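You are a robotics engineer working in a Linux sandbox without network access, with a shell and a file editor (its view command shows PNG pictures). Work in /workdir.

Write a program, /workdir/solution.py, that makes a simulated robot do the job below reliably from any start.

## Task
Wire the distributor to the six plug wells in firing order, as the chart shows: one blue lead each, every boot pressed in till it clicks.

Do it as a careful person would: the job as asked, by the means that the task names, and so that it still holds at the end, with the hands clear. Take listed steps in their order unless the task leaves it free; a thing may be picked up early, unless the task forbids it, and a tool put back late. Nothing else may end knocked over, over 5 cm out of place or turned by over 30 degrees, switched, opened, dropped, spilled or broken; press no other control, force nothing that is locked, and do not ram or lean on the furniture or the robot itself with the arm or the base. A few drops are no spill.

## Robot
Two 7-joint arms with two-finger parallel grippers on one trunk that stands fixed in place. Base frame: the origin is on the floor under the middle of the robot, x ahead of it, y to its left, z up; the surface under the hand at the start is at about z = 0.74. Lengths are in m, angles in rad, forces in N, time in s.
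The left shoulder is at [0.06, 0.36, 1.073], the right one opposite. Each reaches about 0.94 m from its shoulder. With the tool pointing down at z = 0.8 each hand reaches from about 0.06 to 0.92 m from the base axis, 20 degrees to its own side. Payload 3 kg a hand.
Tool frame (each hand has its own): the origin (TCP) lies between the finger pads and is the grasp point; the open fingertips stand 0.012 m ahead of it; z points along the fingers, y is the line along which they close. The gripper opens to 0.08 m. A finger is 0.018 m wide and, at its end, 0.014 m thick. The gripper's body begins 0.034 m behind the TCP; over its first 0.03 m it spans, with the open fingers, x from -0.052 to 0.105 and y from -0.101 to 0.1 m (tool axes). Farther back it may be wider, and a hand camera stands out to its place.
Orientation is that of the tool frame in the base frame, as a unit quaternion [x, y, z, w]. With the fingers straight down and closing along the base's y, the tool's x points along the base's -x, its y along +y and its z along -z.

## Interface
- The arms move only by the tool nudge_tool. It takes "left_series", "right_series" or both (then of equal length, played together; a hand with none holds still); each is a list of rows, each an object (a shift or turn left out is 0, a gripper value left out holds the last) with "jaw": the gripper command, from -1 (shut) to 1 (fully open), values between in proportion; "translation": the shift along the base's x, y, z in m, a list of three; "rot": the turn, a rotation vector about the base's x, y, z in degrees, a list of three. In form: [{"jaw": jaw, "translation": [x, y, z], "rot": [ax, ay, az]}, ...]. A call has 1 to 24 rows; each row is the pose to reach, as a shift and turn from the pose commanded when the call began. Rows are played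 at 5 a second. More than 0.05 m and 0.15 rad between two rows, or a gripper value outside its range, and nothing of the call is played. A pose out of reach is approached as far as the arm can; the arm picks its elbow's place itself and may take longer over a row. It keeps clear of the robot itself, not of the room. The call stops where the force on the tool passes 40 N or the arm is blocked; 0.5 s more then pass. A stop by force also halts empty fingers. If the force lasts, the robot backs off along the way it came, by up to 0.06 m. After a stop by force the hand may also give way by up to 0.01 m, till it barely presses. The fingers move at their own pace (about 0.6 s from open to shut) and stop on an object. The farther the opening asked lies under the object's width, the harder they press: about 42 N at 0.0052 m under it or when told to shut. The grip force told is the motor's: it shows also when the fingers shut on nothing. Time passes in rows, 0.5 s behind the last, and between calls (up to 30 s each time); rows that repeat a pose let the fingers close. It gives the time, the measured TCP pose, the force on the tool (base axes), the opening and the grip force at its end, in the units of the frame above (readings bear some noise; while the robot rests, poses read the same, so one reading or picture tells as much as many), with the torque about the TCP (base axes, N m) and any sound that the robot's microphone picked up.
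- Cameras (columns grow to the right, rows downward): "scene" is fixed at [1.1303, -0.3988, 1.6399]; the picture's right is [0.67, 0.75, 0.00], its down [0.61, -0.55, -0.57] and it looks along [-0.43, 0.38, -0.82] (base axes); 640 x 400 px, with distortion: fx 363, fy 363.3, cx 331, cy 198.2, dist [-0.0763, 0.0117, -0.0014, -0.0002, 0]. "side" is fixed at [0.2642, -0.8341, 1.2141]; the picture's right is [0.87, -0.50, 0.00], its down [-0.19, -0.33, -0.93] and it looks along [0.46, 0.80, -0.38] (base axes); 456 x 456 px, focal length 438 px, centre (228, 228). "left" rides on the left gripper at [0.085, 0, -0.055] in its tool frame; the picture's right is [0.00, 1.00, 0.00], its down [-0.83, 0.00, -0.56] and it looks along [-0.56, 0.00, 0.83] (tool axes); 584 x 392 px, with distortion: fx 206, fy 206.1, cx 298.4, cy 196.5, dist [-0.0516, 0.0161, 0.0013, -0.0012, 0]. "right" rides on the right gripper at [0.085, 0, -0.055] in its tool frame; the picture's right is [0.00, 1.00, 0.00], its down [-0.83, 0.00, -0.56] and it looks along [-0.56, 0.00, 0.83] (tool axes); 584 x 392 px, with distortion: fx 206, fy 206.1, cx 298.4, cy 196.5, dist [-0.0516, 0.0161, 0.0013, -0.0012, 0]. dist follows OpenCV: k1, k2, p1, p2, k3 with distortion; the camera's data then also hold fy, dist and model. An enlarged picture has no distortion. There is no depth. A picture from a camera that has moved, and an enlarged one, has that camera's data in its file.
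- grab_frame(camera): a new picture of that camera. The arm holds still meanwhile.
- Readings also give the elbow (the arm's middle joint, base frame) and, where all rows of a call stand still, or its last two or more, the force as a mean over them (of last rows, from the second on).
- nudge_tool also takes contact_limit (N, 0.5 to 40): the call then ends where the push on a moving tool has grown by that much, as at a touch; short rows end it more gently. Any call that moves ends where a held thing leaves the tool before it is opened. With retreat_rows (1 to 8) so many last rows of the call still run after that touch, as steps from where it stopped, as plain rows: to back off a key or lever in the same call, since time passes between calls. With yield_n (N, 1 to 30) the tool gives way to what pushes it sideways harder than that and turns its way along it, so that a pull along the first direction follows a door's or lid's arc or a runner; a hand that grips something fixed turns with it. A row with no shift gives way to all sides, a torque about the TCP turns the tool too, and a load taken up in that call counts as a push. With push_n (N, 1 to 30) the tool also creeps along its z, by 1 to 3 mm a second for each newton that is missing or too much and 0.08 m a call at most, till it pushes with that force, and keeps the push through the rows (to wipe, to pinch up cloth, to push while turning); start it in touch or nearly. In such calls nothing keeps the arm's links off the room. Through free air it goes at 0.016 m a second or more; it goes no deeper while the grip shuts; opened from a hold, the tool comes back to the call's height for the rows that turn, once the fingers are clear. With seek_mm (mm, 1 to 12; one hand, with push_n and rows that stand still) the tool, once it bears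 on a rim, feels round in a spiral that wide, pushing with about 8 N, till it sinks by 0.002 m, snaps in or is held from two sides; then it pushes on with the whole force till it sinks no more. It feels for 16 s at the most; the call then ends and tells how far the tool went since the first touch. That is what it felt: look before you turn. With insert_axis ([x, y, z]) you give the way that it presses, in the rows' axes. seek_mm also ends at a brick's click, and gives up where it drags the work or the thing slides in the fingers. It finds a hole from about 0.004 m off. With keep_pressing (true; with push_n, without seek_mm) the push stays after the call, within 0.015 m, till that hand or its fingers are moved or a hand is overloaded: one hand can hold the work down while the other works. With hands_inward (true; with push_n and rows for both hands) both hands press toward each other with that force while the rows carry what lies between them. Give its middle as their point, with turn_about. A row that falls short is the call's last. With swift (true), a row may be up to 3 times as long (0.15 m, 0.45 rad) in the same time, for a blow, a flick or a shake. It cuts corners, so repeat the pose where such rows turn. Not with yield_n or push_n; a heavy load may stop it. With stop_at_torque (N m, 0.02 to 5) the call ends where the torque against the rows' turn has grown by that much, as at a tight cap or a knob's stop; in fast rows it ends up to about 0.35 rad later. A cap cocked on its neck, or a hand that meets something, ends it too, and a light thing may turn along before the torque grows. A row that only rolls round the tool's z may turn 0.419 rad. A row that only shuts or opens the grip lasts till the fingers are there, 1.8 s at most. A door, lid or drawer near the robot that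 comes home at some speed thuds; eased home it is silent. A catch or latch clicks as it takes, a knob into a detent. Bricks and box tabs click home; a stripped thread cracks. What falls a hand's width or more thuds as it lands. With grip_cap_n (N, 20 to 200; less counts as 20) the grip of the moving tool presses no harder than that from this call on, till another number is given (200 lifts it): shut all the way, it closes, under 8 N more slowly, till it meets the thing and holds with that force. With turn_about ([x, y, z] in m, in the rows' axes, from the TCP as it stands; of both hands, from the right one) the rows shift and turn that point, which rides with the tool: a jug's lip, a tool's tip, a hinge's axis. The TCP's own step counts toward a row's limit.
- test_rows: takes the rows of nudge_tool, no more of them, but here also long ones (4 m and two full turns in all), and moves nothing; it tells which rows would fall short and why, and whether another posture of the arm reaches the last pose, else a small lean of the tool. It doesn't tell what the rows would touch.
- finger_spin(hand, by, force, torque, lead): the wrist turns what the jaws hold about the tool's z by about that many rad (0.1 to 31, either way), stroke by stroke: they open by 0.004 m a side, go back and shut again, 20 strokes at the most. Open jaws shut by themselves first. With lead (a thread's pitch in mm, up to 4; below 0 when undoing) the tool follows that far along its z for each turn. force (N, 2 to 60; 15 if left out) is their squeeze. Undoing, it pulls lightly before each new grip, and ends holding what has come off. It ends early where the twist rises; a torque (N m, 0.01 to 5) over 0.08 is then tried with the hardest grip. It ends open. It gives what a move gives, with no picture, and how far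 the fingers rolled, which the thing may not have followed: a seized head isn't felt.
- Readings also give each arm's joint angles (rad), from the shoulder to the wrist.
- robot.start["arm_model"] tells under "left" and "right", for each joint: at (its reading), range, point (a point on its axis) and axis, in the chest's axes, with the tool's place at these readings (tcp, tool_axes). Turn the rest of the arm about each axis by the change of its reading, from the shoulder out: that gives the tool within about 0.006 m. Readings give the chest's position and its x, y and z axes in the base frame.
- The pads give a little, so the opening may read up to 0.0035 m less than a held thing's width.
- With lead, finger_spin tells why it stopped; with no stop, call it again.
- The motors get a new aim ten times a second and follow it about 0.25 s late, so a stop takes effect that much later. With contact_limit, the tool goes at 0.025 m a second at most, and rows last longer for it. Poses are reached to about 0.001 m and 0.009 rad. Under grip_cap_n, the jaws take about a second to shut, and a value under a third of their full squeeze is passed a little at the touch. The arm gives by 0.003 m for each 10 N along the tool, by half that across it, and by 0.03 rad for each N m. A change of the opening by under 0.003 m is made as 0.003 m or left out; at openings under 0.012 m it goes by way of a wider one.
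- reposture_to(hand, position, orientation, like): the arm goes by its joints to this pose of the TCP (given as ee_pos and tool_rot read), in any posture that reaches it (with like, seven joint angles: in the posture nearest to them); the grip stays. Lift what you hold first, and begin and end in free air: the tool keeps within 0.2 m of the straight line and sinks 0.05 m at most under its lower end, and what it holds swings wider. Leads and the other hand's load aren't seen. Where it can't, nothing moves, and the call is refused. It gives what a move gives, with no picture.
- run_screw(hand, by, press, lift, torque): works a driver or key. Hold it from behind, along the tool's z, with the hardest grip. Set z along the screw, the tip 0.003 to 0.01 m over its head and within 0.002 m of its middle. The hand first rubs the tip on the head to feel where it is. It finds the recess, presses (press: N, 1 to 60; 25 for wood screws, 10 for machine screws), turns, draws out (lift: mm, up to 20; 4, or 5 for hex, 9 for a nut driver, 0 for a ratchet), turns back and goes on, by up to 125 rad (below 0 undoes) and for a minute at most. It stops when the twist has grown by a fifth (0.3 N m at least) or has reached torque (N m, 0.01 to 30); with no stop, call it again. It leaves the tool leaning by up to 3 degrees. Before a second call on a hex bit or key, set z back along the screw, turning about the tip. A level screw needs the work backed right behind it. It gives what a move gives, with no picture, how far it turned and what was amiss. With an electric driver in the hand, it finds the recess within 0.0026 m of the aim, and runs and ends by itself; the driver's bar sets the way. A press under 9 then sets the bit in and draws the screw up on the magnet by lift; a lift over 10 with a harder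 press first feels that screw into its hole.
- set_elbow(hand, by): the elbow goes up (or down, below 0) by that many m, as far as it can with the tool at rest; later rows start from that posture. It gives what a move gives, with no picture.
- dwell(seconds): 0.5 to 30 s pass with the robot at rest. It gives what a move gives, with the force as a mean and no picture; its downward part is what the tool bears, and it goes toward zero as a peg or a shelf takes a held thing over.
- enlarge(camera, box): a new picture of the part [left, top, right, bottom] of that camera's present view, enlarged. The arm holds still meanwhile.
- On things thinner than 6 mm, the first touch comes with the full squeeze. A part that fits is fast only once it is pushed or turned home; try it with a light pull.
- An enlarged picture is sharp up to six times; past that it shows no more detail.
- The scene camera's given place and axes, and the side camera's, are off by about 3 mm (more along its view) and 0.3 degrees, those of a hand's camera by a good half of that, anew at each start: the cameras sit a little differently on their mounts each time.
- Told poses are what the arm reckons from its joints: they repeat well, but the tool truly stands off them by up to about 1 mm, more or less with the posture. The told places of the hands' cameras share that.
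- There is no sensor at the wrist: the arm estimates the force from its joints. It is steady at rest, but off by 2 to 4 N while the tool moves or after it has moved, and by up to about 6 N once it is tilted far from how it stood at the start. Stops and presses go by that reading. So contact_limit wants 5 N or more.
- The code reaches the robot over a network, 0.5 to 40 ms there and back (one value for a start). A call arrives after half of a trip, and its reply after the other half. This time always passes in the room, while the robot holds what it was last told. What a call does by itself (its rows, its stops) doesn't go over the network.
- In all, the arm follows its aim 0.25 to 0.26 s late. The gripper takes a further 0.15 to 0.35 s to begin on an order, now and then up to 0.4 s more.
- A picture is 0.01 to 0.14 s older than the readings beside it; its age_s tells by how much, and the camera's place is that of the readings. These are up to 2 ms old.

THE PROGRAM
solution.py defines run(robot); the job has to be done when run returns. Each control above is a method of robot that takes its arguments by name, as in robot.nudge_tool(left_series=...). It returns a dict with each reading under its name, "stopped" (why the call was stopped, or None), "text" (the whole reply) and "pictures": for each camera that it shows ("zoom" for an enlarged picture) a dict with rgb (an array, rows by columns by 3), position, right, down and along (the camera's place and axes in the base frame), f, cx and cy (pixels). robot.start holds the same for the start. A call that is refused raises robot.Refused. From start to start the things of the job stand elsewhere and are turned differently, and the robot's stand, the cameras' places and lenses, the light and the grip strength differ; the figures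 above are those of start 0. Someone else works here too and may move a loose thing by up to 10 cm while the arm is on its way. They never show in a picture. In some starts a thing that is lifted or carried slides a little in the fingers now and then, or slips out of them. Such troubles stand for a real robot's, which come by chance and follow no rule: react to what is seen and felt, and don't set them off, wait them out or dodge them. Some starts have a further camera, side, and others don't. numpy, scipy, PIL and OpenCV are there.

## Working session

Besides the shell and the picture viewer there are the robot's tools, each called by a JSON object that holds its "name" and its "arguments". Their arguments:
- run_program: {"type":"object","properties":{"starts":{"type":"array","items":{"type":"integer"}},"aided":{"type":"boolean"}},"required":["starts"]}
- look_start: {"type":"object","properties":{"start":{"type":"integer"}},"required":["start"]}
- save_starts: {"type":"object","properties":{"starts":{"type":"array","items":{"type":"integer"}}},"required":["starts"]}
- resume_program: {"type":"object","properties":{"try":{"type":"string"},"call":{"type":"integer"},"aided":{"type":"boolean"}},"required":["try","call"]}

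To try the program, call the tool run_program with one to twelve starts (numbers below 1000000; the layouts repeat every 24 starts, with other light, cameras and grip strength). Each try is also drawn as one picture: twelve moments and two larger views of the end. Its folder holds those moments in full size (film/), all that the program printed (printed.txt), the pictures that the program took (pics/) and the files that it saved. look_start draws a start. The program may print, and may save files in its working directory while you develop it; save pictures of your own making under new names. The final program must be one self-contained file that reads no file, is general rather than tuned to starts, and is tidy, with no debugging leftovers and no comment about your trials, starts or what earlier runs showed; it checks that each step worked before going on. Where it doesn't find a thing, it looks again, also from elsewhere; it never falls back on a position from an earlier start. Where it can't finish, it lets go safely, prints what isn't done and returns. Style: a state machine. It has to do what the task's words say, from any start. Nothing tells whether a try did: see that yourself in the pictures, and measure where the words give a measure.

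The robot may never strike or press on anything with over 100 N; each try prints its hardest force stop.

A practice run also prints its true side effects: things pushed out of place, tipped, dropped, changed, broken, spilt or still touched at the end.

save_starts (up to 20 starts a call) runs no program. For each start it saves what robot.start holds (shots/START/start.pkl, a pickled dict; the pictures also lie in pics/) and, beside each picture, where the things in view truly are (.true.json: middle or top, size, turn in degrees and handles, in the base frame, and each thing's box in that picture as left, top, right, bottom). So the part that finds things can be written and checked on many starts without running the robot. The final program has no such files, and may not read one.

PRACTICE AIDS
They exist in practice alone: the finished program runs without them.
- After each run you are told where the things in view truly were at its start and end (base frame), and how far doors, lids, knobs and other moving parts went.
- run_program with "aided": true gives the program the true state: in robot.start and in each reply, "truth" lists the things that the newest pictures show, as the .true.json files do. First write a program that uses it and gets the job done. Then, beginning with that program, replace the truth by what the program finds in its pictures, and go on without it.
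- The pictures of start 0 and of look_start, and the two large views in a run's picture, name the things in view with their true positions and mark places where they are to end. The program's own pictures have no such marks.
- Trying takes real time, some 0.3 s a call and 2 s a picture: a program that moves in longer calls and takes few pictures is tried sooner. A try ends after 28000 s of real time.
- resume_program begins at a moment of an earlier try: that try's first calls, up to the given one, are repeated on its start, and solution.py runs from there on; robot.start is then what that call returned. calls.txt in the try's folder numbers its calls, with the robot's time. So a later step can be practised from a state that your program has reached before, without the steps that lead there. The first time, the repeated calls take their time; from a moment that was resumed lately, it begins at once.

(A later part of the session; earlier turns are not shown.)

```bash
cd /workdir && cat src/g_job.py | head -520
```

```text
# ---------------------------------------------------------------- the job

# Far towers first: the hand comes to the cap from the robot's side.
LEAD_ORDER = (2, 5, 3, 4, 6, 1)
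ENDS = ("tower", "well")
TRAVEL_Z = TABLE_Z + 0.34
CATCH_GRIP = grip_at(47)
HOVER = Z * (PLUG_DEPTH + 0.004)
MOST_SETBACKS = 30

# Camera stations: place from the tester's foot (y toward the hand's own side), yaw and pitch.
PARKED = ((-0.20, 0.33, 0.38), 0, 5)
TESTER_STATIONS = (((-0.14, 0.03, 0.31), 0, 8), ((-0.04, 0.15, 0.31), 80, 8), ((-0.03, 0.27, 0.28), 85, -22))
CHART_STATION = ((-0.17, 0.08, 0.33), 5, -22)
INSPECTION_STATIONS = (((-0.16, 0.21, 0.35), 0, 5), ((0.0, 0.33, 0.25), 85, -22))
SOCKET_AREA = grid([-0.09, 0.09], [-0.15, 0.15], [0.09])

# Searches for a lead: the stations, and the stretch of table that they look at (from, to in y).
SEARCHES = (((PARKED, ((-0.16, 0.21, 0.35), 0, 5)), (0.08, 0.52)),
            ((((-0.10, 0.36, 0.36), 30, 12), ((-0.14, 0.18, 0.38), 0, 15), ((-0.02, 0.27, 0.38), 0, 10)), (0.08, 0.52)),
            ((((-0.22, 0.18, 0.38), 20, 15), ((-0.22, 0.02, 0.38), 0, 15), ((-0.08, 0.10, 0.42), 0, 22)), (-0.2, 0.25)))


def cheapest(options, count=10):
    return sorted(options, key=lambda option: option[0])[:count]


class Job:
    """The state machine: each state does one step, checks it, and returns the next state."""

    def __init__(self, robot):
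        self.rig = Rig(robot)
        self.tester = None
        self.chart = []         # points on the chart's board
        self.number = None      # the lead in work
        self.grips = {}         # hand: the boot it holds, in its tool frame
        self.plugged = set()    # (end, number) of the boots that have clicked home
        self.plan = None        # the chosen way to take a lying lead
        self.tried = []         # where lying leads have been reached for
        self.misses = Counter()

    def run(self):
        state, setbacks = self.find_tester, 0
        while state:
            try:
                state = state()
            except (Setback, self.rig.robot.Refused) as setback:
                print(f"Setback in {state.__name__}: {setback}")
                setbacks += 1
                self.misses[state.__name__, self.number] += 1
                state = None if state == self.give_up else self.recover if setbacks < MOST_SETBACKS else self.give_up
        missing = [f"{end} {number}" for number in WELLS for end in ENDS if (end, number) not in self.plugged]
        print("Not plugged: " + ", ".join(missing) if missing else "All six leads are plugged in.")

    # ---- what is where

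    def station(self, hand, station, foot=None):
        place, yaw, pitch = station
        axes = turn(Z, -SIDE[hand] * yaw) @ turn(Y, pitch) @ FINGERS_DOWN
        foot = self.tester.foot if foot is None else foot
        return Pose(foot + np.multiply(place, [1, SIDE[hand], 1]) - axes @ CAMERA_AT, axes)

    def hand_for(self, end):
        well_hand = "left" if WELLS[self.number][1] > 0 else "right"
        return well_hand if end == "well" else OTHER[well_hand]

    def socket(self, end, number):
        return self.tester.tower(number) if end == "tower" else self.tester.well(number)

    def ends_plugged(self, number):
        return [end for end in ENDS if (end, number) in self.plugged]

    def held(self, hand):
        return self.grips[hand].to_base(self.rig.pose(hand))

    def presented(self, hand):
        """Where a hand holds its boot out, so that the other end hangs before the other hand."""
        outward = SIDE[hand] * Y
        return Boot((self.tester.foot[0] - 0.15) * X + 0.1 * outward + (TABLE_Z + 0.4) * Z, outward - Z)

    def hanging(self, hand):
        """Where that other end comes to rest for this hand."""
        outward = SIDE[hand] * Y
        return Boot(self.presented(OTHER[hand]).centre + 0.215 * outward - 0.13 * Z, 0.45 * outward - Z)

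    def fixed_balls(self, but=None):
        """What must not be touched: the tester, the chart, plugged boots and the stiff first bit of their cables."""
        boots = [seated(self.socket(*key)) for key in self.plugged if key != but]
        stubs = [boot.at(TAIL - np.linspace(0.004, 0.02, 5)[:, None]) for boot in boots]
        return np.concatenate([tester_balls(self.tester), balls(self.chart, 0.012),
                               balls([boot.spine() for boot in boots], BOOT_RADIUS), balls(stubs, CABLE_RADIUS)])

    def arch_balls(self):
        done = [number for number in WELLS if len(self.ends_plugged(number)) == 2]
        return balls([arch(seated(self.tester.tower(n)), seated(self.tester.well(n))) for n in done], CABLE_RADIUS)

    def seats(self, end, grip):
        """The poses for plugging or unplugging an end of the lead in work, best first."""
        preferred = -X if end == "tower" else SIDE[self.hand_for(end)] * Y
        return seat_poses(self.socket(end, self.number), grip, preferred,
                          self.fixed_balls(but=(end, self.number)), self.arch_balls())[:8]

    def way_out(self, hand, pose):
        """From low over the table up and away from the other hand to the parking place."""
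        inward = max(0.1 - SIDE[hand] * (pose.position - self.tester.foot)[1], 0)
        return [pose.raised(TRAVEL_Z - 0.03).shifted(SIDE[hand] * inward * Y), self.station(hand, PARKED)]

    def missed(self, state):
        return self.misses[state.__name__, self.number]

    # ---- small steps

    def park(self, hand):
        try:
            self.rig.move({hand: self.way_out(hand, self.rig.pose(hand))})
        except Setback:
            if self.rig.pose(hand).position[2] < TABLE_Z + 0.25:
                raise
        self.rig.unwind(hand, self.station(hand, PARKED))

    def let_go(self, hand):
        self.grips.pop(hand, None)
        self.rig.grip(hand, max(RELEASE_OPENING, self.rig.opening(hand)))
        self.rig.move({hand: [self.rig.pose(hand).backed(0.07)]}, step=0.02)

    def clear(self, hand):
        """Empties a hand and brings it out of the way."""
        if distance(self.rig.pose(hand).position, self.station(hand, PARKED).position) > 0.03:
            self.let_go(hand)
            self.park(hand)

    def withdraw(self, end):
        """Draws a held boot out of its socket. At the cap, where leads arch over it, the hand leaves the way it came."""
        hand, socket = self.hand_for(end), self.socket(end, self.number)
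        tip = self.held(hand).at(TIP)
        if distance(tip, socket) < 0.07:
            pose = self.rig.pose(hand).shifted(Z * max(socket[2] + 0.012 - tip[2], 0))
            self.rig.move({hand: [pose]}, step=0.004)
            if end == "tower":
                self.rig.move({hand: [pose.backed(0.09 - distance(tip, socket))]}, step=0.02)

    def hang_from(self, keeper):
        """With both ends held: the other hand lets its end hang."""
        hand = OTHER[keeper]
        goals = {keeper: pose_for(self.presented(keeper), SIDE[keeper] * Y, self.grips[keeper]),
                 hand: pose_for(self.hanging(hand), SIDE[hand] * Y - 0.5 * X, CATCH_GRIP)}
        self.rig.move({h: [self.rig.pose(h).raised(TABLE_Z + 0.29), goals[h]] for h in HANDS}, step=0.03)
        self.let_go(hand)

    def close_on_boot(self, hand, grip):
        self.rig.grip(hand, 0)
        if not 0.014 < self.rig.opening(hand) < 0.021:
            raise Setback("the fingers did not close on a boot")
        self.grips[hand] = grip

    def reach_down(self, hand, pose):
        self.rig.move({hand: [pose.backed(0.02)]}, step=0.02, contact_limit=12)
        self.rig.move({hand: [pose]}, step=0.004, contact_limit=8)

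    def measure_grip(self, hand, cameras, keep_tilt=False):
        """Measures how the boot sits in the fingers. False if they no longer hold it by its body."""
        if self.rig.opening(hand) < 0.003:
            raise Setback("the lead has left the fingers")
        pose, held = self.rig.pose(hand), self.held(hand)
        views = [self.rig.look(camera, around(held.centre, 0.033)) for camera in cameras]
        boot = fit_held_boot(views, pose, held)
        if boot.score < 0.55 or self.rig.opening(hand) < 0.014:
            return False
        # One camera judges the boot's tilt poorly, so the known tilt stands unless it has clearly changed.
        if keep_tilt:
            slid = fit_slid_boot(views, pose, held)
            if agreement(views, slid, 0.0012) > agreement(views, boot, 0.0012) - 0.11:
                boot = slid
        self.grips[hand] = boot.to_tool(pose)
        return True

    def press_in(self, end, seat, keep_tilt=True):
        """From near the socket: checks the grip, pushes the boot home, and lets go once it has clicked."""
        rig, hand, socket = self.rig, self.hand_for(end), self.socket(end, self.number)
        side = seat.axes @ np.cross(Y, self.grips[hand].axis)
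        holds = self.measure_grip(hand, [hand], keep_tilt)
        seat = pose_for(seated(socket), side, self.grips[hand])
        if not holds or room_at_socket(seat, self.fixed_balls()) < -0.002:
            raise Setback("the boot has slid in the fingers")
        rig.move({hand: [seat.shifted(HOVER)]}, step=0.01)

        def is_in():
            return distance(self.held(hand).at(TIP), seated(socket).at(TIP)) < 0.007

        clicked = rig.press_home(hand) or is_in() and rig.press_home(hand)
        if not (clicked and is_in()):
            raise Setback("no click")
        self.plugged.add((end, self.number))
        self.clear(hand)

    # ---- states

    def find_tester(self):
        rig, misses = self.rig, self.missed(self.find_tester)
        views = rig.first_views.values()
        if misses:
            rig.move({hand: [self.station(hand, PARKED, WORK_AREA + 0.1 * (misses % 3 - 1) * X)] for hand in HANDS})
            views = rig.overview()
        for foot in cap_candidates(views):
            rig.move({hand: [self.station(hand, PARKED, foot)] for hand in HANDS})
            sightings = []
            for hand in HANDS:
                if not len(self.chart):
                    behind = foot + grid([0.1, 0.4], [-0.35, 0.35], [0, 0.25])
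                    self.chart = find_chart(rig.look_from(hand, self.station(hand, CHART_STATION, foot), behind), foot)
                sightings += [(hand, rig.look_from(hand, self.station(hand, station, foot), foot + SOCKET_AREA))
                              for station in TESTER_STATIONS]
                rig.move({hand: [self.station(hand, PARKED, foot)]})
            tester = next(filter(None, (match_tester(view, foot) for _, view in sightings)), None)
            if tester:
                self.tester, rig.mounts = calibrate(tester, [(h, view, hole_pixels(view, tester)) for h, view in sightings])
                return self.decide
        raise Setback("the distributor was not found")

    def decide(self):
        unfinished = [number for number in LEAD_ORDER if len(self.ends_plugged(number)) < 2]
        if not unfinished or not self.grips and self.rig.heard("pop"):
            return self.inspect
        self.number = unfinished[0]
        if self.ends_plugged(self.number):
            return self.plug_well if self.grips else self.unplug
        return (self.find_lead, self.present, self.plug_tower)[len(self.grips)]

    def find_lead(self):
        """Looks over the table, the well's side first, and chooses how to take a lead."""
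        rig, foot = self.rig, self.tester.foot
        for (stations, stretch), hand in product(SEARCHES, (self.hand_for("well"), self.hand_for("tower"))):
            area = foot + grid([-0.27, 0.33], np.multiply(SIDE[hand], stretch), [0])
            views = [rig.look_from(hand, self.station(hand, station), area) for station in stations]
            direct, towing = self.grasp_options(views)
            for cost, state, boot, pose, *rest in cheapest(direct + towing):
                if rig.reaches({hand: [pose.backed(0.06).raised(TRAVEL_Z), pose.backed(0.06), pose]}):
                    self.plan = hand, boot, pose, *rest
                    self.tried.append(pose.position)
                    return state
            self.park(hand)
        return self.give_up

    def grasp_options(self, views):
        boots = find_boots(views, lambda p: (p[:, 2] > TABLE_Z - 0.01) & (p[:, 2] < TABLE_Z + 0.27))
        boots = [settled(boot) for boot in boots]
        cables = [trace_cable(views, boot) for boot in boots]
        fixed, arches = self.fixed_balls(), self.arch_balls()
        leads = []
        for boot, cable in zip(boots, cables):
            others = [(b, c) for b, c in zip(boots, cables) if b is not boot and distance(b.at(TAIL), cable[-1]) > 0.025]
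            leads.append((boot, cable, np.concatenate([balls([b.spine() for b, _ in others], BOOT_RADIUS),
                                                       balls([c for _, c in others], CABLE_RADIUS), arches])))

        def repeats(pose):
            return sum(distance(pose.position, place) < 0.02 for place in self.tried)

        direct = [(cost + 2 * repeats(pose), self.pick, boot, pose, *rest) for boot, _, loose in leads
                  for cost, pose, *rest in lying_grasps(boot, fixed, loose)]
        if direct and cheapest(direct)[0][0] < 4:
            return direct, []
        towing = [(cost + 2 * repeats(pose), self.tow, boot, pose, *rest) for boot, cable, loose in leads
                  for cost, pose, *rest in towing_grasps(boot, cable, fixed, loose)]
        return ([] if towing else direct), towing

    def tow(self):
        """Moves a lead that lies too tight to the open table beside the tester."""
        rig = self.rig
        hand, _, pose, ahead, opening = self.plan
        rig.move({hand: [pose.backed(0.07).raised(TRAVEL_Z), pose.backed(0.07)]}, opening=opening)
        self.reach_down(hand, pose)
        rig.grip(hand, 0)
        if rig.opening(hand) < 0.002:
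            raise Setback("the fingers closed on nothing")
        heading = pose.axes[:, 0] * [1, 1, 0]
        place = self.tester.foot + np.array([ahead - 0.15, SIDE[hand] * 0.31, pose.position[2] - TABLE_Z + 0.008])
        goal = Pose(place, frame(-X, Z) @ frame(heading, Z).T @ pose.axes)
        rig.move({hand: [pose.shifted(0.08 * Z), goal.shifted(0.07 * Z), goal]}, step=0.015)
        self.clear(hand)
        return self.find_lead

    def pick(self):
        rig = self.rig
        hand, boot, pose, grip, opening = self.plan
        rig.move({hand: [pose.backed(0.05).raised(TRAVEL_Z - 0.04), pose.backed(0.05)]}, opening=opening)
        seen = fit_lying_boot(rig.look(hand, around(boot.centre, 0.035)), boot)
        if seen.score < 0.45:
            raise Setback("the boot is not where it was seen")
        pose = pose.shifted(seen.centre - boot.centre)
        self.reach_down(hand, pose)
        self.close_on_boot(hand, grip)
        self.tried.clear()
        aloft = Boot([*seen.centre[:2], TABLE_Z + 0.42], unit(seen.axis * [1, 1, 0]) - Z)
        rig.move({hand: [pose.shifted(0.12 * Z), pose_for(aloft, Z, grip)]}, step=0.03)
        return self.present

    def present(self):
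        (hand,) = self.grips
        if self.missed(self.catch) >= 3:
            del self.misses["catch", self.number]
            return self.put_down
        pose = self.rig.pose(hand).raised(TABLE_Z + 0.4)
        self.rig.move({hand: [pose, pose_for(self.presented(hand), SIDE[hand] * Y, self.grips[hand])]}, step=0.03)
        return self.catch

    def catch(self):
        """The free hand takes the hanging boot out of the air."""
        rig, hand = self.rig, OTHER[next(iter(self.grips))]
        outward, expected = SIDE[hand] * Y, self.hanging(hand)
        wider = 0.04 * self.missed(self.catch)
        stations = [pose_for(expected, side, CATCH_GRIP).backed(0.1).shifted((0.04 + wider) * unit(side))
                    for side in (outward - X, outward)]
        rig.rest(3.5)  # the hanging end swings at first
        views = [rig.look_from(hand, station, around(expected.centre, 0.06 + wider), opening=0.05) for station in stations]
        boots = find_boots(views, lambda p: (distance(p, expected.centre) < 0.2) & (distance(p, self.held(OTHER[hand]).centre) > 0.08))
        if not boots:
            raise Setback("no hanging boot was seen")
        side = outward - 0.5 * X
        rig.move({hand: [pose_for(boots[0], side, CATCH_GRIP).backed(0.045)]}, step=0.03)
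        boot = fit_boot(views + [rig.look(hand, around(boots[0].centre, 0.035))], boots[0], 0.002, 5)
        if boot.score < 0.5:
            raise Setback("the hanging boot has moved")
        pose = pose_for(boot, side, CATCH_GRIP)
        rig.move({hand: [pose.backed(0.03), pose]}, step=0.015)
        self.close_on_boot(hand, CATCH_GRIP)
        return self.plug_tower

    def regrip(self, hand):
        """Gives up one hand's grip, for it to catch its end anew."""
        self.hang_from(OTHER[hand])
        raise Setback(f"the {hand} hand's grip will not do")

    def plug_tower(self):
        """One hand plugs the tower while the other holds the far end over its well."""
        rig, hand, helper = self.rig, self.hand_for("tower"), self.hand_for("well")
        tower, well = (self.socket(end, self.number) for end in ENDS)
        outward, middle = SIDE[helper] * Y, self.tester.foot + np.array([-0.1, 0, 0.33])

        # Held corner to corner, each boot shows its side to the other hand's camera.
        goals = {hand: pose_for(Boot(middle, -Z), -X, self.grips[hand]),
                 helper: pose_for(Boot(middle + 0.08 * X + 0.16 * outward, -Z), outward, self.grips[helper])}
        rig.move({h: [rig.pose(h).raised(TABLE_Z + 0.26), goals[h]] for h in HANDS}, step=0.03)
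        for end in ENDS:
            holder = self.hand_for(end)
            if not (self.measure_grip(holder, HANDS) and self.seats(end, self.grips[holder])):
                return self.regrip(holder)
        if self.missed(self.plug_tower) % 3 == 2:
            return self.regrip(hand)

        across = well - tower
        for seat, spread in product(self.seats("tower", self.grips[hand]), (0, 0.025)):
            place = well + 0.13 * Z - X * across[0] / 2 + outward * (spread + max(0.04, 0.15 - abs(across[1])))
            waiting = pose_for(Boot(place, 0.3 * outward - Z), outward, self.grips[helper])
            way_in = seat.shifted(HOVER).backed(0.05)
            paths = {hand: [way_in.backed(0.025).raised(TABLE_Z + 0.26), way_in],
                     helper: [waiting.shifted(0.07 * Z), waiting]}
            onward = [seat, seat.backed(0.07), *self.way_out(hand, seat.backed(0.07))]
            if rig.reaches({hand: paths[hand] + onward, helper: paths[helper] + [waiting] * len(onward)}):
                rig.move(paths, step=0.03)
                self.press_in("tower", seat)
                return self.decide
        return self.regrip(hand)

    def reachable_seat(self, end, grip):
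        hand = self.hand_for(end)
        return next((seat for seat in self.seats(end, grip)
                     if self.rig.reaches({hand: [seat.backed(0.07).shifted(0.05 * Z), seat]})), None)

    def plug_well(self):
        hand, attempt = self.hand_for("well"), self.missed(self.plug_well) % 4
        seat = attempt < 3 and self.measure_grip(hand, [hand], True) and self.reachable_seat("well", self.grips[hand])
        if not seat:
            self.let_go(hand)
            raise Setback("the grip will not do")
        over, outward = seat.shifted(HOVER + 0.02 * Z), SIDE[hand] * Y
        self.rig.move({hand: [over.shifted(0.07 * Z + 0.02 * outward), over.shifted(0.01 * outward)]}, step=0.025)
        self.press_in("well", seat, keep_tilt=attempt == 0)
        return self.decide

    def unplug(self):
        """Takes a lead whose other end has got loose back out, to begin it anew."""
        rig, (end,) = self.rig, self.ends_plugged(self.number)
        hand, pose = self.hand_for(end), self.reachable_seat(end, CATCH_GRIP)
        if not pose:
            return self.give_up
        rig.move({hand: [pose.backed(0.08).raised(TRAVEL_Z), pose.backed(0.06)]}, opening=RELEASE_OPENING)
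        self.reach_down(hand, pose)
        self.close_on_boot(hand, CATCH_GRIP)
        self.plugged.remove((end, self.number))
        self.withdraw(end)
        rig.sounds.discard("pop")
        return self.present

    def put_down(self):
        """Lays a lead that hangs from one hand on the table beside the tester."""
        (hand,) = self.grips
        place = self.tester.foot + np.array([-0.13, SIDE[hand] * 0.31, 0.02])
        high, low = (pose_for(boot, Z, self.grips[hand]) for boot in
                     (Boot(place + np.array([0.05, 0, 0.3]), -X - 0.5 * Z), Boot(place, -X)))
        self.rig.move({hand: [self.rig.pose(hand).raised(TABLE_Z + 0.38), high, low.shifted(0.03 * Z)]}, step=0.025)
        with suppress(Setback):  # a touch means that the lead is down
            self.rig.move({hand: [low]}, step=0.005, contact_limit=8)
        self.clear(hand)
        return self.decide

    def recover(self):
        """Takes stock of what the hands hold, and brings the empty ones clear."""
        if not self.tester:
            return self.find_tester
        self.rig.rest(0.8)
        self.grips = {hand: grip for hand, grip in self.grips.items() if self.rig.opening(hand) > 0.003}
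        for hand in HANDS:
            if hand not in self.grips:
                self.clear(hand)
        for end in ENDS:
            if self.grips and self.hand_for(end) in self.grips:
                self.withdraw(end)
        return self.decide

    def inspect(self):
        """Looks at every plugged socket, in case a boot has been pulled out again."""
        rig, views = self.rig, []
        rig.sounds.discard("pop")
        for hand in HANDS:
            views += [rig.look_from(hand, self.station(hand, station), self.tester.foot + SOCKET_AREA)
                      for station in INSPECTION_STATIONS]
            self.park(hand)
        empty = {key for key in self.plugged if sum(looks_empty(view, self.socket(*key)) for view in views) > 1}
        if empty:
            self.plugged -= empty
            raise Setback("a boot has come out again")
        return self.decide if len(self.plugged) < len(self.tester.sockets()) else None

    def give_up(self):
        """Lets go of whatever is held, as gently as can be."""
        if not self.tester:
            return None
        with suppress(Setback):
            self.recover()
            if len(self.grips) == 2:
                self.hang_from(self.hand_for("well"))
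            if self.grips and not self.ends_plugged(self.number):
                self.put_down()
        for hand in HANDS:
            with suppress(Setback):
                self.clear(hand)
        return None


def run(robot):
    Job(robot).run()
```

```bash
cd /workdir && cat src/d_boot.py src/e_room.py src/f_rig.py
```

```text
# ---------------------------------------------------------------- boots

class Boot:
    """A boot's middle, the direction of its pin, and how well the pictures bore it out."""

    def __init__(self, centre, axis, score=0.0):
        self.centre, self.axis, self.score = np.array(centre, float), unit(axis), score

    def at(self, station):
        return self.centre + station * self.axis

    def spine(self):
        return self.at(np.linspace(TAIL + 0.006, TIP - 0.006, 6)[:, None])

    def to_base(self, pose):
        return Boot(pose.to_base(self.centre), pose.axes @ self.axis, self.score)

    def to_tool(self, pose):
        return Boot(pose.to_tool(self.centre), self.axis @ pose.axes, self.score)


def outline(*rows):
    """Mirrors rows of outline points to both sides of the axis."""
    rows = np.array(rows, float)
    return np.concatenate([rows, rows * [1, -1, 1, 1, -1, 1, 1]])


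# Outline points by colour: station, offset across, bulge along the axis of a rim seen with the
# pin toward / away from the camera, outward normal (across, along), weight.
BOOT_OUTLINE = {
    "brass": outline(*[(s, PIN_RADIUS, 0, 0, 1, 0, 1) for s in (0.016, 0.019, 0.022)],
                     (TIP, 0.0012, 0.003, 0.003, 0, 1, 1.2),
                     (FACE, 0.0012, -PIN_RADIUS, 0.008, 0, -1, 1)),
    "shade": outline(*[(s, 0.0094, 0, 0, 1, 0, 0.6) for s in (0.008, 0.003, -0.003, -0.009)],
                     (FACE, 0.0062, 0.0055, 0.0055, 0, 1, 0.6),
                     (-0.017, 0.0081, 0, 0, 0.93, -0.38, 0.6),
                     (-0.022, 0.006, 0, 0, 0.93, -0.38, 0.6)),
    "blue": outline((TAIL, 0.001, -NECK_RADIUS, CABLE_RADIUS, 0, 1, 2),
                    *[(s, CABLE_RADIUS, 0, 0, 1, 0, 1) for s in (-0.028, -0.032)]),
}


def outline_match(view, centres, axes, gap):
    """For many poses at once: how well colours change across the boot's outline, up to 1."""
    total = weights = 0
    for colour, rows in BOOT_OUTLINE.items():
        station, offset, toward, away, out_across, out_along, weight = rows.T
        spine = centres[:, None] + station[:, None] * axes[:, None]
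        sight = unit(spine - view.position)
        across = unit(np.cross(axes[:, None], sight))
        along = np.cross(sight, across)
        facing = -np.sum(axes[:, None] * sight, -1)
        edge = spine + offset[:, None] * across + np.where(facing > 0, toward * facing, -away * facing)[..., None] * along
        normal = out_across[:, None] * across + out_along[:, None] * along
        image = getattr(view, colour)
        for reach in (gap, gap / 2):
            step = view.sample(image, edge - reach * normal) - view.sample(image, edge + reach * normal)
            total = total + (np.tanh(step / 0.3) if colour == "shade" else step) @ weight
            weights += weight.sum()
    return total / weights


def agreement(views, boot, gap):
    return np.mean([outline_match(view, boot.centre[None], boot.axis[None], gap) for view in views])


def fit_boot(views, guess, shift=0.004, swing=15.0, penalty=None):
    """Refines a boot's pose by a shrinking random search; penalty(centres, axes) holds what is known."""
    rng = np.random.default_rng(0)
    origin = np.r_[guess.centre, guess.axis * 0.025]
    spread = np.diag(np.repeat([shift, np.radians(swing) * 0.025], 3) ** 2)
    for gap in np.geomspace(max(shift, 0.002), 0.0008, 14):
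        trials = rng.multivariate_normal(origin, spread, 240)
        trials[:, 3:] = unit(trials[:, 3:]) * 0.025
        centres, axes = trials[:, :3], unit(trials[:, 3:])
        scores = np.mean([outline_match(view, centres, axes, gap) for view in views], 0)
        if penalty:
            scores -= penalty(centres, axes)
        best = trials[np.argsort(-scores)[:24]]
        spread = 0.3 * spread + 0.7 * (best - origin).T @ (best - origin) / len(best) + 1e-9 * np.eye(6)
        origin = best.mean(0)
    boot = Boot(origin[:3], origin[3:])
    boot.score = agreement(views, boot, 0.002)
    return boot


def fit_lying_boot(view, boot):
    """Refines a boot in one close picture, keeping to its known height and slope."""
    return fit_boot([view], boot, 0.003, 6, lambda centres, axes: (
        ((centres[:, 2] - boot.centre[2]) / 0.003) ** 2 + ((axes[:, 2] - boot.axis[2]) / 0.15) ** 2))


def fit_held_boot(views, pose, boot):
    """Refines a boot that lies between the pads of a hand."""
    across = pose.axes[:, 1]
    return fit_boot(views, boot, 0.004, 10, lambda centres, axes: (
        ((centres - pose.position) @ across / 0.004) ** 2 + (axes @ across / 0.2) ** 2))


def fit_slid_boot(views, pose, boot):
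    """Refines a held boot that may have slid along itself but has kept its tilt."""
    aside = np.cross(pose.axes[:, 1], boot.axis)
    return fit_boot(views, boot, 0.004, 3, lambda centres, axes: (
        ((centres - pose.position) @ pose.axes[:, 1] / 0.004) ** 2 + ((centres - boot.centre) @ aside / 0.006) ** 2
        + (angle_between(axes, boot.axis) / 10) ** 2))


def settled(boot):
    """A boot that is nearly level and at about the table's height lies flat on it."""
    if boot.centre[2] > TABLE_Z + BOOT_RADIUS + 0.004 or abs(boot.axis[2]) > 0.2:
        return boot
    return Boot([*boot.centre[:2], TABLE_Z + BOOT_RADIUS], boot.axis * [1, 1, 0], boot.score)


def brass_spots(view):
    """Lines of sight to the small brass patches of a picture."""
    _, _, stats, middles = cv2.connectedComponentsWithStats((view.brass > 0.5).astype(np.uint8))
    area = stats[1:, cv2.CC_STAT_AREA] / view.picture["f"] ** 2
    return view.rays(middles[1:][(area > 2e-5) & (area < 0.03) & (stats[1:, cv2.CC_STAT_AREA] >= 5)])


def sphere_directions(count):
    k = np.arange(count) + 0.5
    height, bearing = 1 - 2 * k / count, k * np.pi * (3 - np.sqrt(5))
    return np.stack([np.sqrt(1 - height ** 2) * np.cos(bearing), np.sqrt(1 - height ** 2) * np.sin(bearing), height], 1)


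def crossings(first, second):
    """Points where lines of sight to brass from two pictures nearly meet."""
    a, b = brass_spots(first)[:, None], brass_spots(second)[None]
    base = second.position - first.position
    cosine = np.sum(a * b, -1)
    reach = (a @ base - cosine * (b @ base)) / np.maximum(1 - cosine ** 2, 1e-6)
    on_a = first.position + reach[..., None] * a
    on_b = second.position + (reach * cosine - b @ base)[..., None] * b
    return ((on_a + on_b) / 2)[(distance(on_a, on_b) < 0.009) & (reach > 0.05)]


def find_boots(views, allowed):
    """The boots with bare pins that the pictures agree on, best first; allowed(points) bounds the search."""
    pins = np.concatenate([crossings(*pair) for pair in combinations(views, 2)])
    axes, seeds = sphere_directions(500), []
    for pin in pins[allowed(pins)]:
        centres = pin - axes * (TIP + FACE) / 2
        scores = np.mean([outline_match(view, centres, axes, 0.004) for view in views], 0)
        seeds.append(Boot(centres[scores.argmax()], axes[scores.argmax()], scores.max()))
    fitted = []
    for seed in sorted(seeds, key=lambda seed: -seed.score)[:24]:
        if seed.score > 0.15 and all(distance(seed.centre, boot.centre) > 0.012 for boot in fitted):
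            fitted.append(fit_boot(views, seed, 0.003))
    boots = []
    for boot in sorted(fitted, key=lambda boot: -boot.score):
        taken = any(angle_between(boot.at(TIP) - view.position, known.at(TIP) - view.position) < 1.2
                    for view in views for known in boots)
        if boot.score > 0.42 and not taken:
            boots.append(boot)
    return boots


def trace_cable(views, boot):
    """Follows the blue line that leaves a boot lying on the table, by a beam search."""
    step, bends = 0.0075, np.radians(np.linspace(-18, 18, 7))
    paths = np.array([[[*boot.at(TAIL)[:2], TABLE_Z + CABLE_RADIUS + 0.002]]])
    headings, scores = np.array([np.arctan2(-boot.axis[1], -boot.axis[0])]), np.zeros(1)
    for _ in range(round(CABLE_LENGTH / step)):
        turned = headings[:, None] + bends
        ends = paths[:, -1:] + step * np.stack([np.cos(turned), np.sin(turned), 0 * turned], -1)
        gained = scores[:, None] + np.mean([view.sample(view.blue, ends) for view in views], 0) - 2 * bends ** 2
        rows, columns = np.unravel_index(np.argsort(-gained, axis=None)[:150], gained.shape)
        paths = np.concatenate([paths[rows], ends[rows, columns][:, None]], 1)
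        headings, scores = turned[rows, columns], gained[rows, columns]
    return paths[0]


# ---------------------------------------------------------------- room for the hand

RELEASE_OPENING = 0.025


def hand_boxes(opening, approach):
    """The hand as boxes (low and high corner) in its tool frame, drawn out along its way in."""
    inner = opening / 2
    fingers = [[(-0.0095, y, back), (0.0095, y + thickness, front)]
               for back, front, thickness in ((-0.010, 0.012, 0.014), (-0.022, -0.010, 0.019), (-0.036, -0.022, 0.024))
               for y in (inner, -inner - thickness)]
    body = [[(-0.021, -0.101, -0.100), (0.021, 0.101, -0.037)],
            [(-0.052, -0.020, -0.100), (0.0, 0.020, -0.045)],
            [(0.080, -0.022, -0.060), (0.097, 0.022, -0.048)],
            [(0.0, -0.022, -0.100), (0.109, 0.022, -0.061)],
            [(-0.046, -0.046, -0.210), (0.046, 0.046, -0.100)],
            [(-0.060, -0.060, -0.300), (0.060, 0.060, -0.170)]]
    boxes = np.array(fingers + body)
    boxes[:, 0, 2] -= approach
    return boxes


def clearance(pose, boxes, balls):
    """The least gap between the hand and balls given as rows of x, y, z and radius."""
    balls = balls[distance(balls[:, :3], pose.backed(0.12).position) < 0.25]
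    gaps = np.abs(pose.to_tool(balls[:, :3])[:, None] - boxes.mean(1)) - (boxes[:, 1] - boxes[:, 0]) / 2
    signed = np.linalg.norm(np.maximum(gaps, 0), axis=-1) + np.minimum(gaps.max(-1), 0)
    return (signed - balls[:, 3:]).min(initial=0.05)


def table_clearance(pose, boxes):
    up = pose.axes[2]
    return pose.position[2] + np.minimum(boxes[:, 0] * up, boxes[:, 1] * up).sum(1).min() - TABLE_Z


def balls(points, radius):
    points = np.reshape(points, (-1, 3))
    return np.c_[points, np.full(len(points), radius)]


def tester_balls(tester):
    """The block, its cap and its sockets."""
    r = 0.004
    x, y = (np.linspace(r - half, half - r, round(half / 0.005)) for half in BLOCK_HALF)
    z = np.linspace(r, BLOCK_HEIGHT - r, 5)
    block = [grid(x, y, z[-1:]), grid(x[[0, -1]], y, z), grid(x, y[[0, -1]], z)]
    cap = [turn(Z, a) @ X * (ring - r) + Z * (CAP_HEIGHT - r - drop) for a in range(0, 360, 8)
           for ring, drop in ((0.03, 0), (0.045, 0), (CAP_RADIUS - 0.006, 0), (CAP_RADIUS, 0.012))]
    posts = [socket + turn(Z, a) @ X * (SOCKET_RADIUS - r) - Z * (r + drop) for socket in tester.sockets()
             for a in range(0, 360, 45) for drop in (0, 0.012, 0.024)]
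    own = np.concatenate([part.reshape(-1, 3) for part in block] + [cap])
    return balls(np.concatenate([tester.foot + own @ tester.axes.T, posts]), r)


def seated(socket):
    """The boot as it stands when it is home in a socket."""
    return Boot(socket + Z * (TIP - PLUG_DEPTH), -Z)


def arch(first, second):
    """The line that the springy cable takes between two boots."""
    t = np.linspace(0, 1, 36)[:, None]
    a, b = first.at(TAIL), second.at(TAIL)
    curves = [(1 - t) ** 3 * a + 3 * t * (1 - t) ** 2 * (a - reach * first.axis)
              + 3 * t ** 2 * (1 - t) * (b - reach * second.axis) + t ** 3 * b for reach in np.arange(0.02, 0.2, 0.005)]
    return min(curves, key=lambda curve: abs(distance(curve[1:], curve[:-1]).sum() - CABLE_LENGTH))


def grip_at(lean, aside=0.007):
    """A boot in the tool frame, held at its waist with the pin on the camera's side."""
    axis = turn(Y, -lean) @ X
    return Boot(0.0065 * axis - aside * np.cross(Y, axis), axis)


def pose_for(boot, side, grip):
    """The tool pose that holds a boot with a given grip, with the hand on a given side of it."""
    axes = frame(boot.axis, side) @ frame(grip.axis, np.cross(Y, grip.axis)).T
    return Pose(boot.centre - axes @ grip.centre, axes)


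def lying_grasps(boot, fixed, loose):
    """Ways to take a lying boot with a grip that can plug it: (cost, pose, grip, opening)."""
    bearing = angle_between(boot.axis * [1, 1, 0], -X)
    for lean, roll, yaw, opening in product((42, 30), (0, -6, 6), (0, -12, 12), (0.036, 0.027)):
        turned = Boot(boot.centre, turn(Z, yaw) @ boot.axis)
        grip = grip_at(lean, 0.008 + abs(roll) * 0.0002)
        pose, boxes = pose_for(turned, turn(turned.axis, roll) @ Z, grip), hand_boxes(opening, 0.06)
        room = clearance(pose, boxes, fixed)
        if bearing < 125 and room > 0.003 and table_clearance(pose, boxes) > -0.001:
            awkward = (42 - lean) / 24 + abs(roll) / 12 + abs(yaw) / 12 + (0.036 - opening) * 30 + (bearing / 90) ** 2
            tight = 100 * max(0.008 - room, 0) + 600 * max(0.002 - clearance(pose, boxes, loose), 0)
            yield awkward + tight, pose, grip, opening


def towing_grasps(boot, cable, fixed, loose):
    """Ways to pinch a lying lead anywhere: (cost, pose, length of lead on the camera's side, opening)."""
    stations = np.linspace(0, CABLE_LENGTH, len(cable)) - TAIL
    holds = [(boot.centre, boot.axis, 0.0, 2 * BOOT_RADIUS)]
    holds += [(cable[k], unit(cable[k - 1] - cable[k + 1]), stations[k], 2 * CABLE_RADIUS) for k in range(2, len(cable) - 2, 2)]
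    for (point, along, station, width), sign, yaw, lean in product(holds, (1, -1), (0, 25, -25, 50, -50), (0, -18, 18)):
        heading = turn(Z, yaw) @ unit(sign * along * [1, 1, 0])
        if angle_between(heading, -X) > 100:
            continue
        opening = (width + 0.012 + 0.018 * np.sin(np.radians(abs(yaw)))) / np.cos(np.radians(yaw))
        pose = pose_for(Boot(point, heading), Z, Boot(0.008 * Z, turn(Y, -lean) @ X))
        boxes = hand_boxes(opening, 0.08)
        pose = pose.shifted(Z * (0.0005 - table_clearance(pose, boxes)))
        room = clearance(pose, boxes, fixed)
        if room > 0.003:
            ahead = station if sign > 0 else CABLE_LENGTH - 2 * TAIL - station
            tight = 150 * max(0.012 - room, 0) + 600 * max(0.002 - clearance(pose, boxes, loose), 0)
            yield abs(yaw) / 25 + abs(lean) / 30 + 10 * ahead + tight, pose, ahead, opening


def room_at_socket(pose, obstacles):
    """The least gap round a hand that plugs a boot, lets go of it and backs away."""
    boxes = np.concatenate([hand_boxes(RELEASE_OPENING, 0.05), hand_boxes(2 * BOOT_RADIUS, 0)[:2]])
    return min(clearance(pose, boxes, obstacles), table_clearance(pose, boxes))


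def seat_poses(socket, grip, preferred, fixed, arches):
    """Tool poses that put a held boot home in a socket without touching anything firm, best first."""
    own = distance(fixed[:, :2], socket[:2]) < SOCKET_RADIUS
    options = []
    for swing in range(-130, 131, 5):
        pose = pose_for(seated(socket), turn(Z, swing) @ preferred, grip)
        room = room_at_socket(pose, fixed[~own])
        if room > 0 and room_at_socket(pose, fixed[own]) > 0:
            brushing = max(0.01 - room_at_socket(pose, arches), 0)
            options.append((abs(swing) / 40 + 200 * max(0.005 - room, 0) + 50 * brushing, pose))
    return [pose for _, pose in sorted(options, key=lambda option: option[0])]
# ---------------------------------------------------------------- the robot

class Setback(Exception):
    """A step did not go as planned."""


class OutOfReach(Setback):
    """An arm went only part of the way."""


def jaw_for(opening):
    return min(opening / 0.04 - 1, 1.0)


class Rig:
    """Both arms and their cameras."""

    def __init__(self, robot):
        self.robot, self.readings = robot, robot.start
        pictures = robot.start["pictures"]
        self.gains = {name: white_gains(picture) for name, picture in pictures.items()}
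        self.mounts = {hand: np.zeros(6) for hand in HANDS}
        self.first_views = {name: View(picture, gains=self.gains[name]) for name, picture in pictures.items()}
        self.first_poses = {hand: self.pose(hand) for hand in HANDS}
        self.sounds = set()

    def listen(self, reply):
        self.sounds |= {sound for sound in ("snap", "pop") if sound in reply["text"].partition("heard")[2]}
        return reply

    def heard(self, sound):
        """Whether there has been such a sound since this was last asked."""
        there = sound in self.sounds
        self.sounds.discard(sound)
        return there

    def nudge(self, **arguments):
        self.readings = self.listen(self.robot.nudge_tool(**arguments))

    def pose(self, hand):
        return Pose(self.readings[hand + "_ee_pos"], Rotation.from_quat(self.readings[hand + "_tool_rot"]).as_matrix())

    def opening(self, hand):
        return self.readings[hand + "_opening"]

    def series(self, paths):
        """Poses as the rows of a call."""
        return {hand + "_series": [{"translation": list(pose.position - self.pose(hand).position),
                                    "rot": list(np.degrees(self.pose(hand).turn_to(pose)))} for pose in path]
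                for hand, path in paths.items()}

    def reaches(self, paths):
        try:
            return "every row is in reach" in self.robot.test_rows(**self.series(paths))["text"]
        except self.robot.Refused:
            return False

    def move(self, paths, step=0.044, opening=None, **options):
        """Leads hands through their lists of poses together, starting and ending gently."""
        paths = {hand: [self.pose(hand), *path] for hand, path in paths.items()}
        legs = np.max([[max(distance(a.position, b.position) / step, np.linalg.norm(a.turn_to(b)) / 0.13, 1e-3)
                        for a, b in zip(path, path[1:])] for path in paths.values()], 0)
        marks = np.r_[0, np.cumsum(legs)]
        calls = int(np.ceil(marks[-1] / 22))
        count = int(np.ceil(marks[-1] / calls)) + 2
        speeds = np.minimum(np.minimum(np.arange(count) + 1, np.arange(count, 0, -1)), 3)
        for call in range(calls):
            progress = np.interp((call + np.cumsum(speeds) / speeds.sum()) * marks[-1] / calls, marks, range(len(marks)))
            leg = np.minimum(progress.astype(int), len(legs) - 1)
            rows = {hand: [path[k].toward(path[k + 1], share) for k, share in zip(leg, progress - leg)]
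                    for hand, path in paths.items()}
            series = self.series(rows)
            if opening is not None:
                for hand_rows in series.values():
                    hand_rows[0]["jaw"] = jaw_for(opening)
            self.nudge(**series, **options)
            if not all(self.is_at(hand, rows[hand][-1]) for hand in rows):
                raise Setback(self.readings["stopped"]) if self.readings["stopped"] else OutOfReach("the arm fell short")

    def is_at(self, hand, pose):
        now = self.pose(hand)
        return distance(now.position, pose.position) < 0.005 and np.linalg.norm(now.turn_to(pose)) < 0.04

    def unwind(self, hand, pose):
        """Brings an arm that is stuck or wound up to a pose by its joints, in its first posture."""
        first = self.robot.start[hand + "_joint angles"]
        wound = np.abs(np.subtract(self.readings[hand + "_joint angles"], first))[[0, 2, 4]].max() > 1.3
        if wound or not self.is_at(hand, pose):
            self.readings = self.robot.reposture_to(hand=hand, position=list(pose.position), like=first,
                                                    orientation=list(Rotation.from_matrix(pose.axes).as_quat()))

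    def grip(self, hand, opening):
        self.nudge(**{hand + "_series": [{"jaw": jaw_for(opening)}, {}, {}]})

    def press_home(self, hand):
        """Feels for the hole under the held pin and pushes it in. True if a click was heard."""
        self.sounds.discard("snap")
        self.nudge(**{hand + "_series": [{}] * 3}, push_n=25, seek_mm=7, insert_axis=[0, 0, -1])
        return self.heard("snap")

    def rest(self, seconds):
        self.readings = self.listen(self.robot.dwell(seconds=seconds))

    def overview(self):
        """A whole picture from each camera."""
        return [View(self.robot.grab_frame(camera=name)["pictures"][name], gains=gains) for name, gains in self.gains.items()]

    def look(self, hand, points):
        """An enlarged picture of some points by a hand's camera."""
        first = self.first_views[hand]
        points = self.first_poses[hand].to_base(self.pose(hand).to_tool(np.reshape(points, (-1, 3))))
        pixels, size = first.project(points), first.grey.shape[::-1]
        low, high = np.clip(pixels.min(0), 0, size), np.clip(pixels.max(0), 0, size)
        if (high - low).min() < 20:
            raise Setback("the place is out of the camera's sight")
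        reply = self.listen(self.robot.enlarge(camera=hand, box=[int(v) for v in (*low, *high)]))
        return View(reply["pictures"]["zoom"], self.mounts[hand], self.gains[hand])

    def look_from(self, hand, station, points, **options):
        """The same from a station, or from as near to it as the arm gets."""
        with suppress(OutOfReach):
            self.move({hand: [station]}, **options)
        return self.look(hand, points)


def around(centre, half):
    """The corners of a cube."""
    return centre + half * np.array(list(product((-1, 1), repeat=3)))
```

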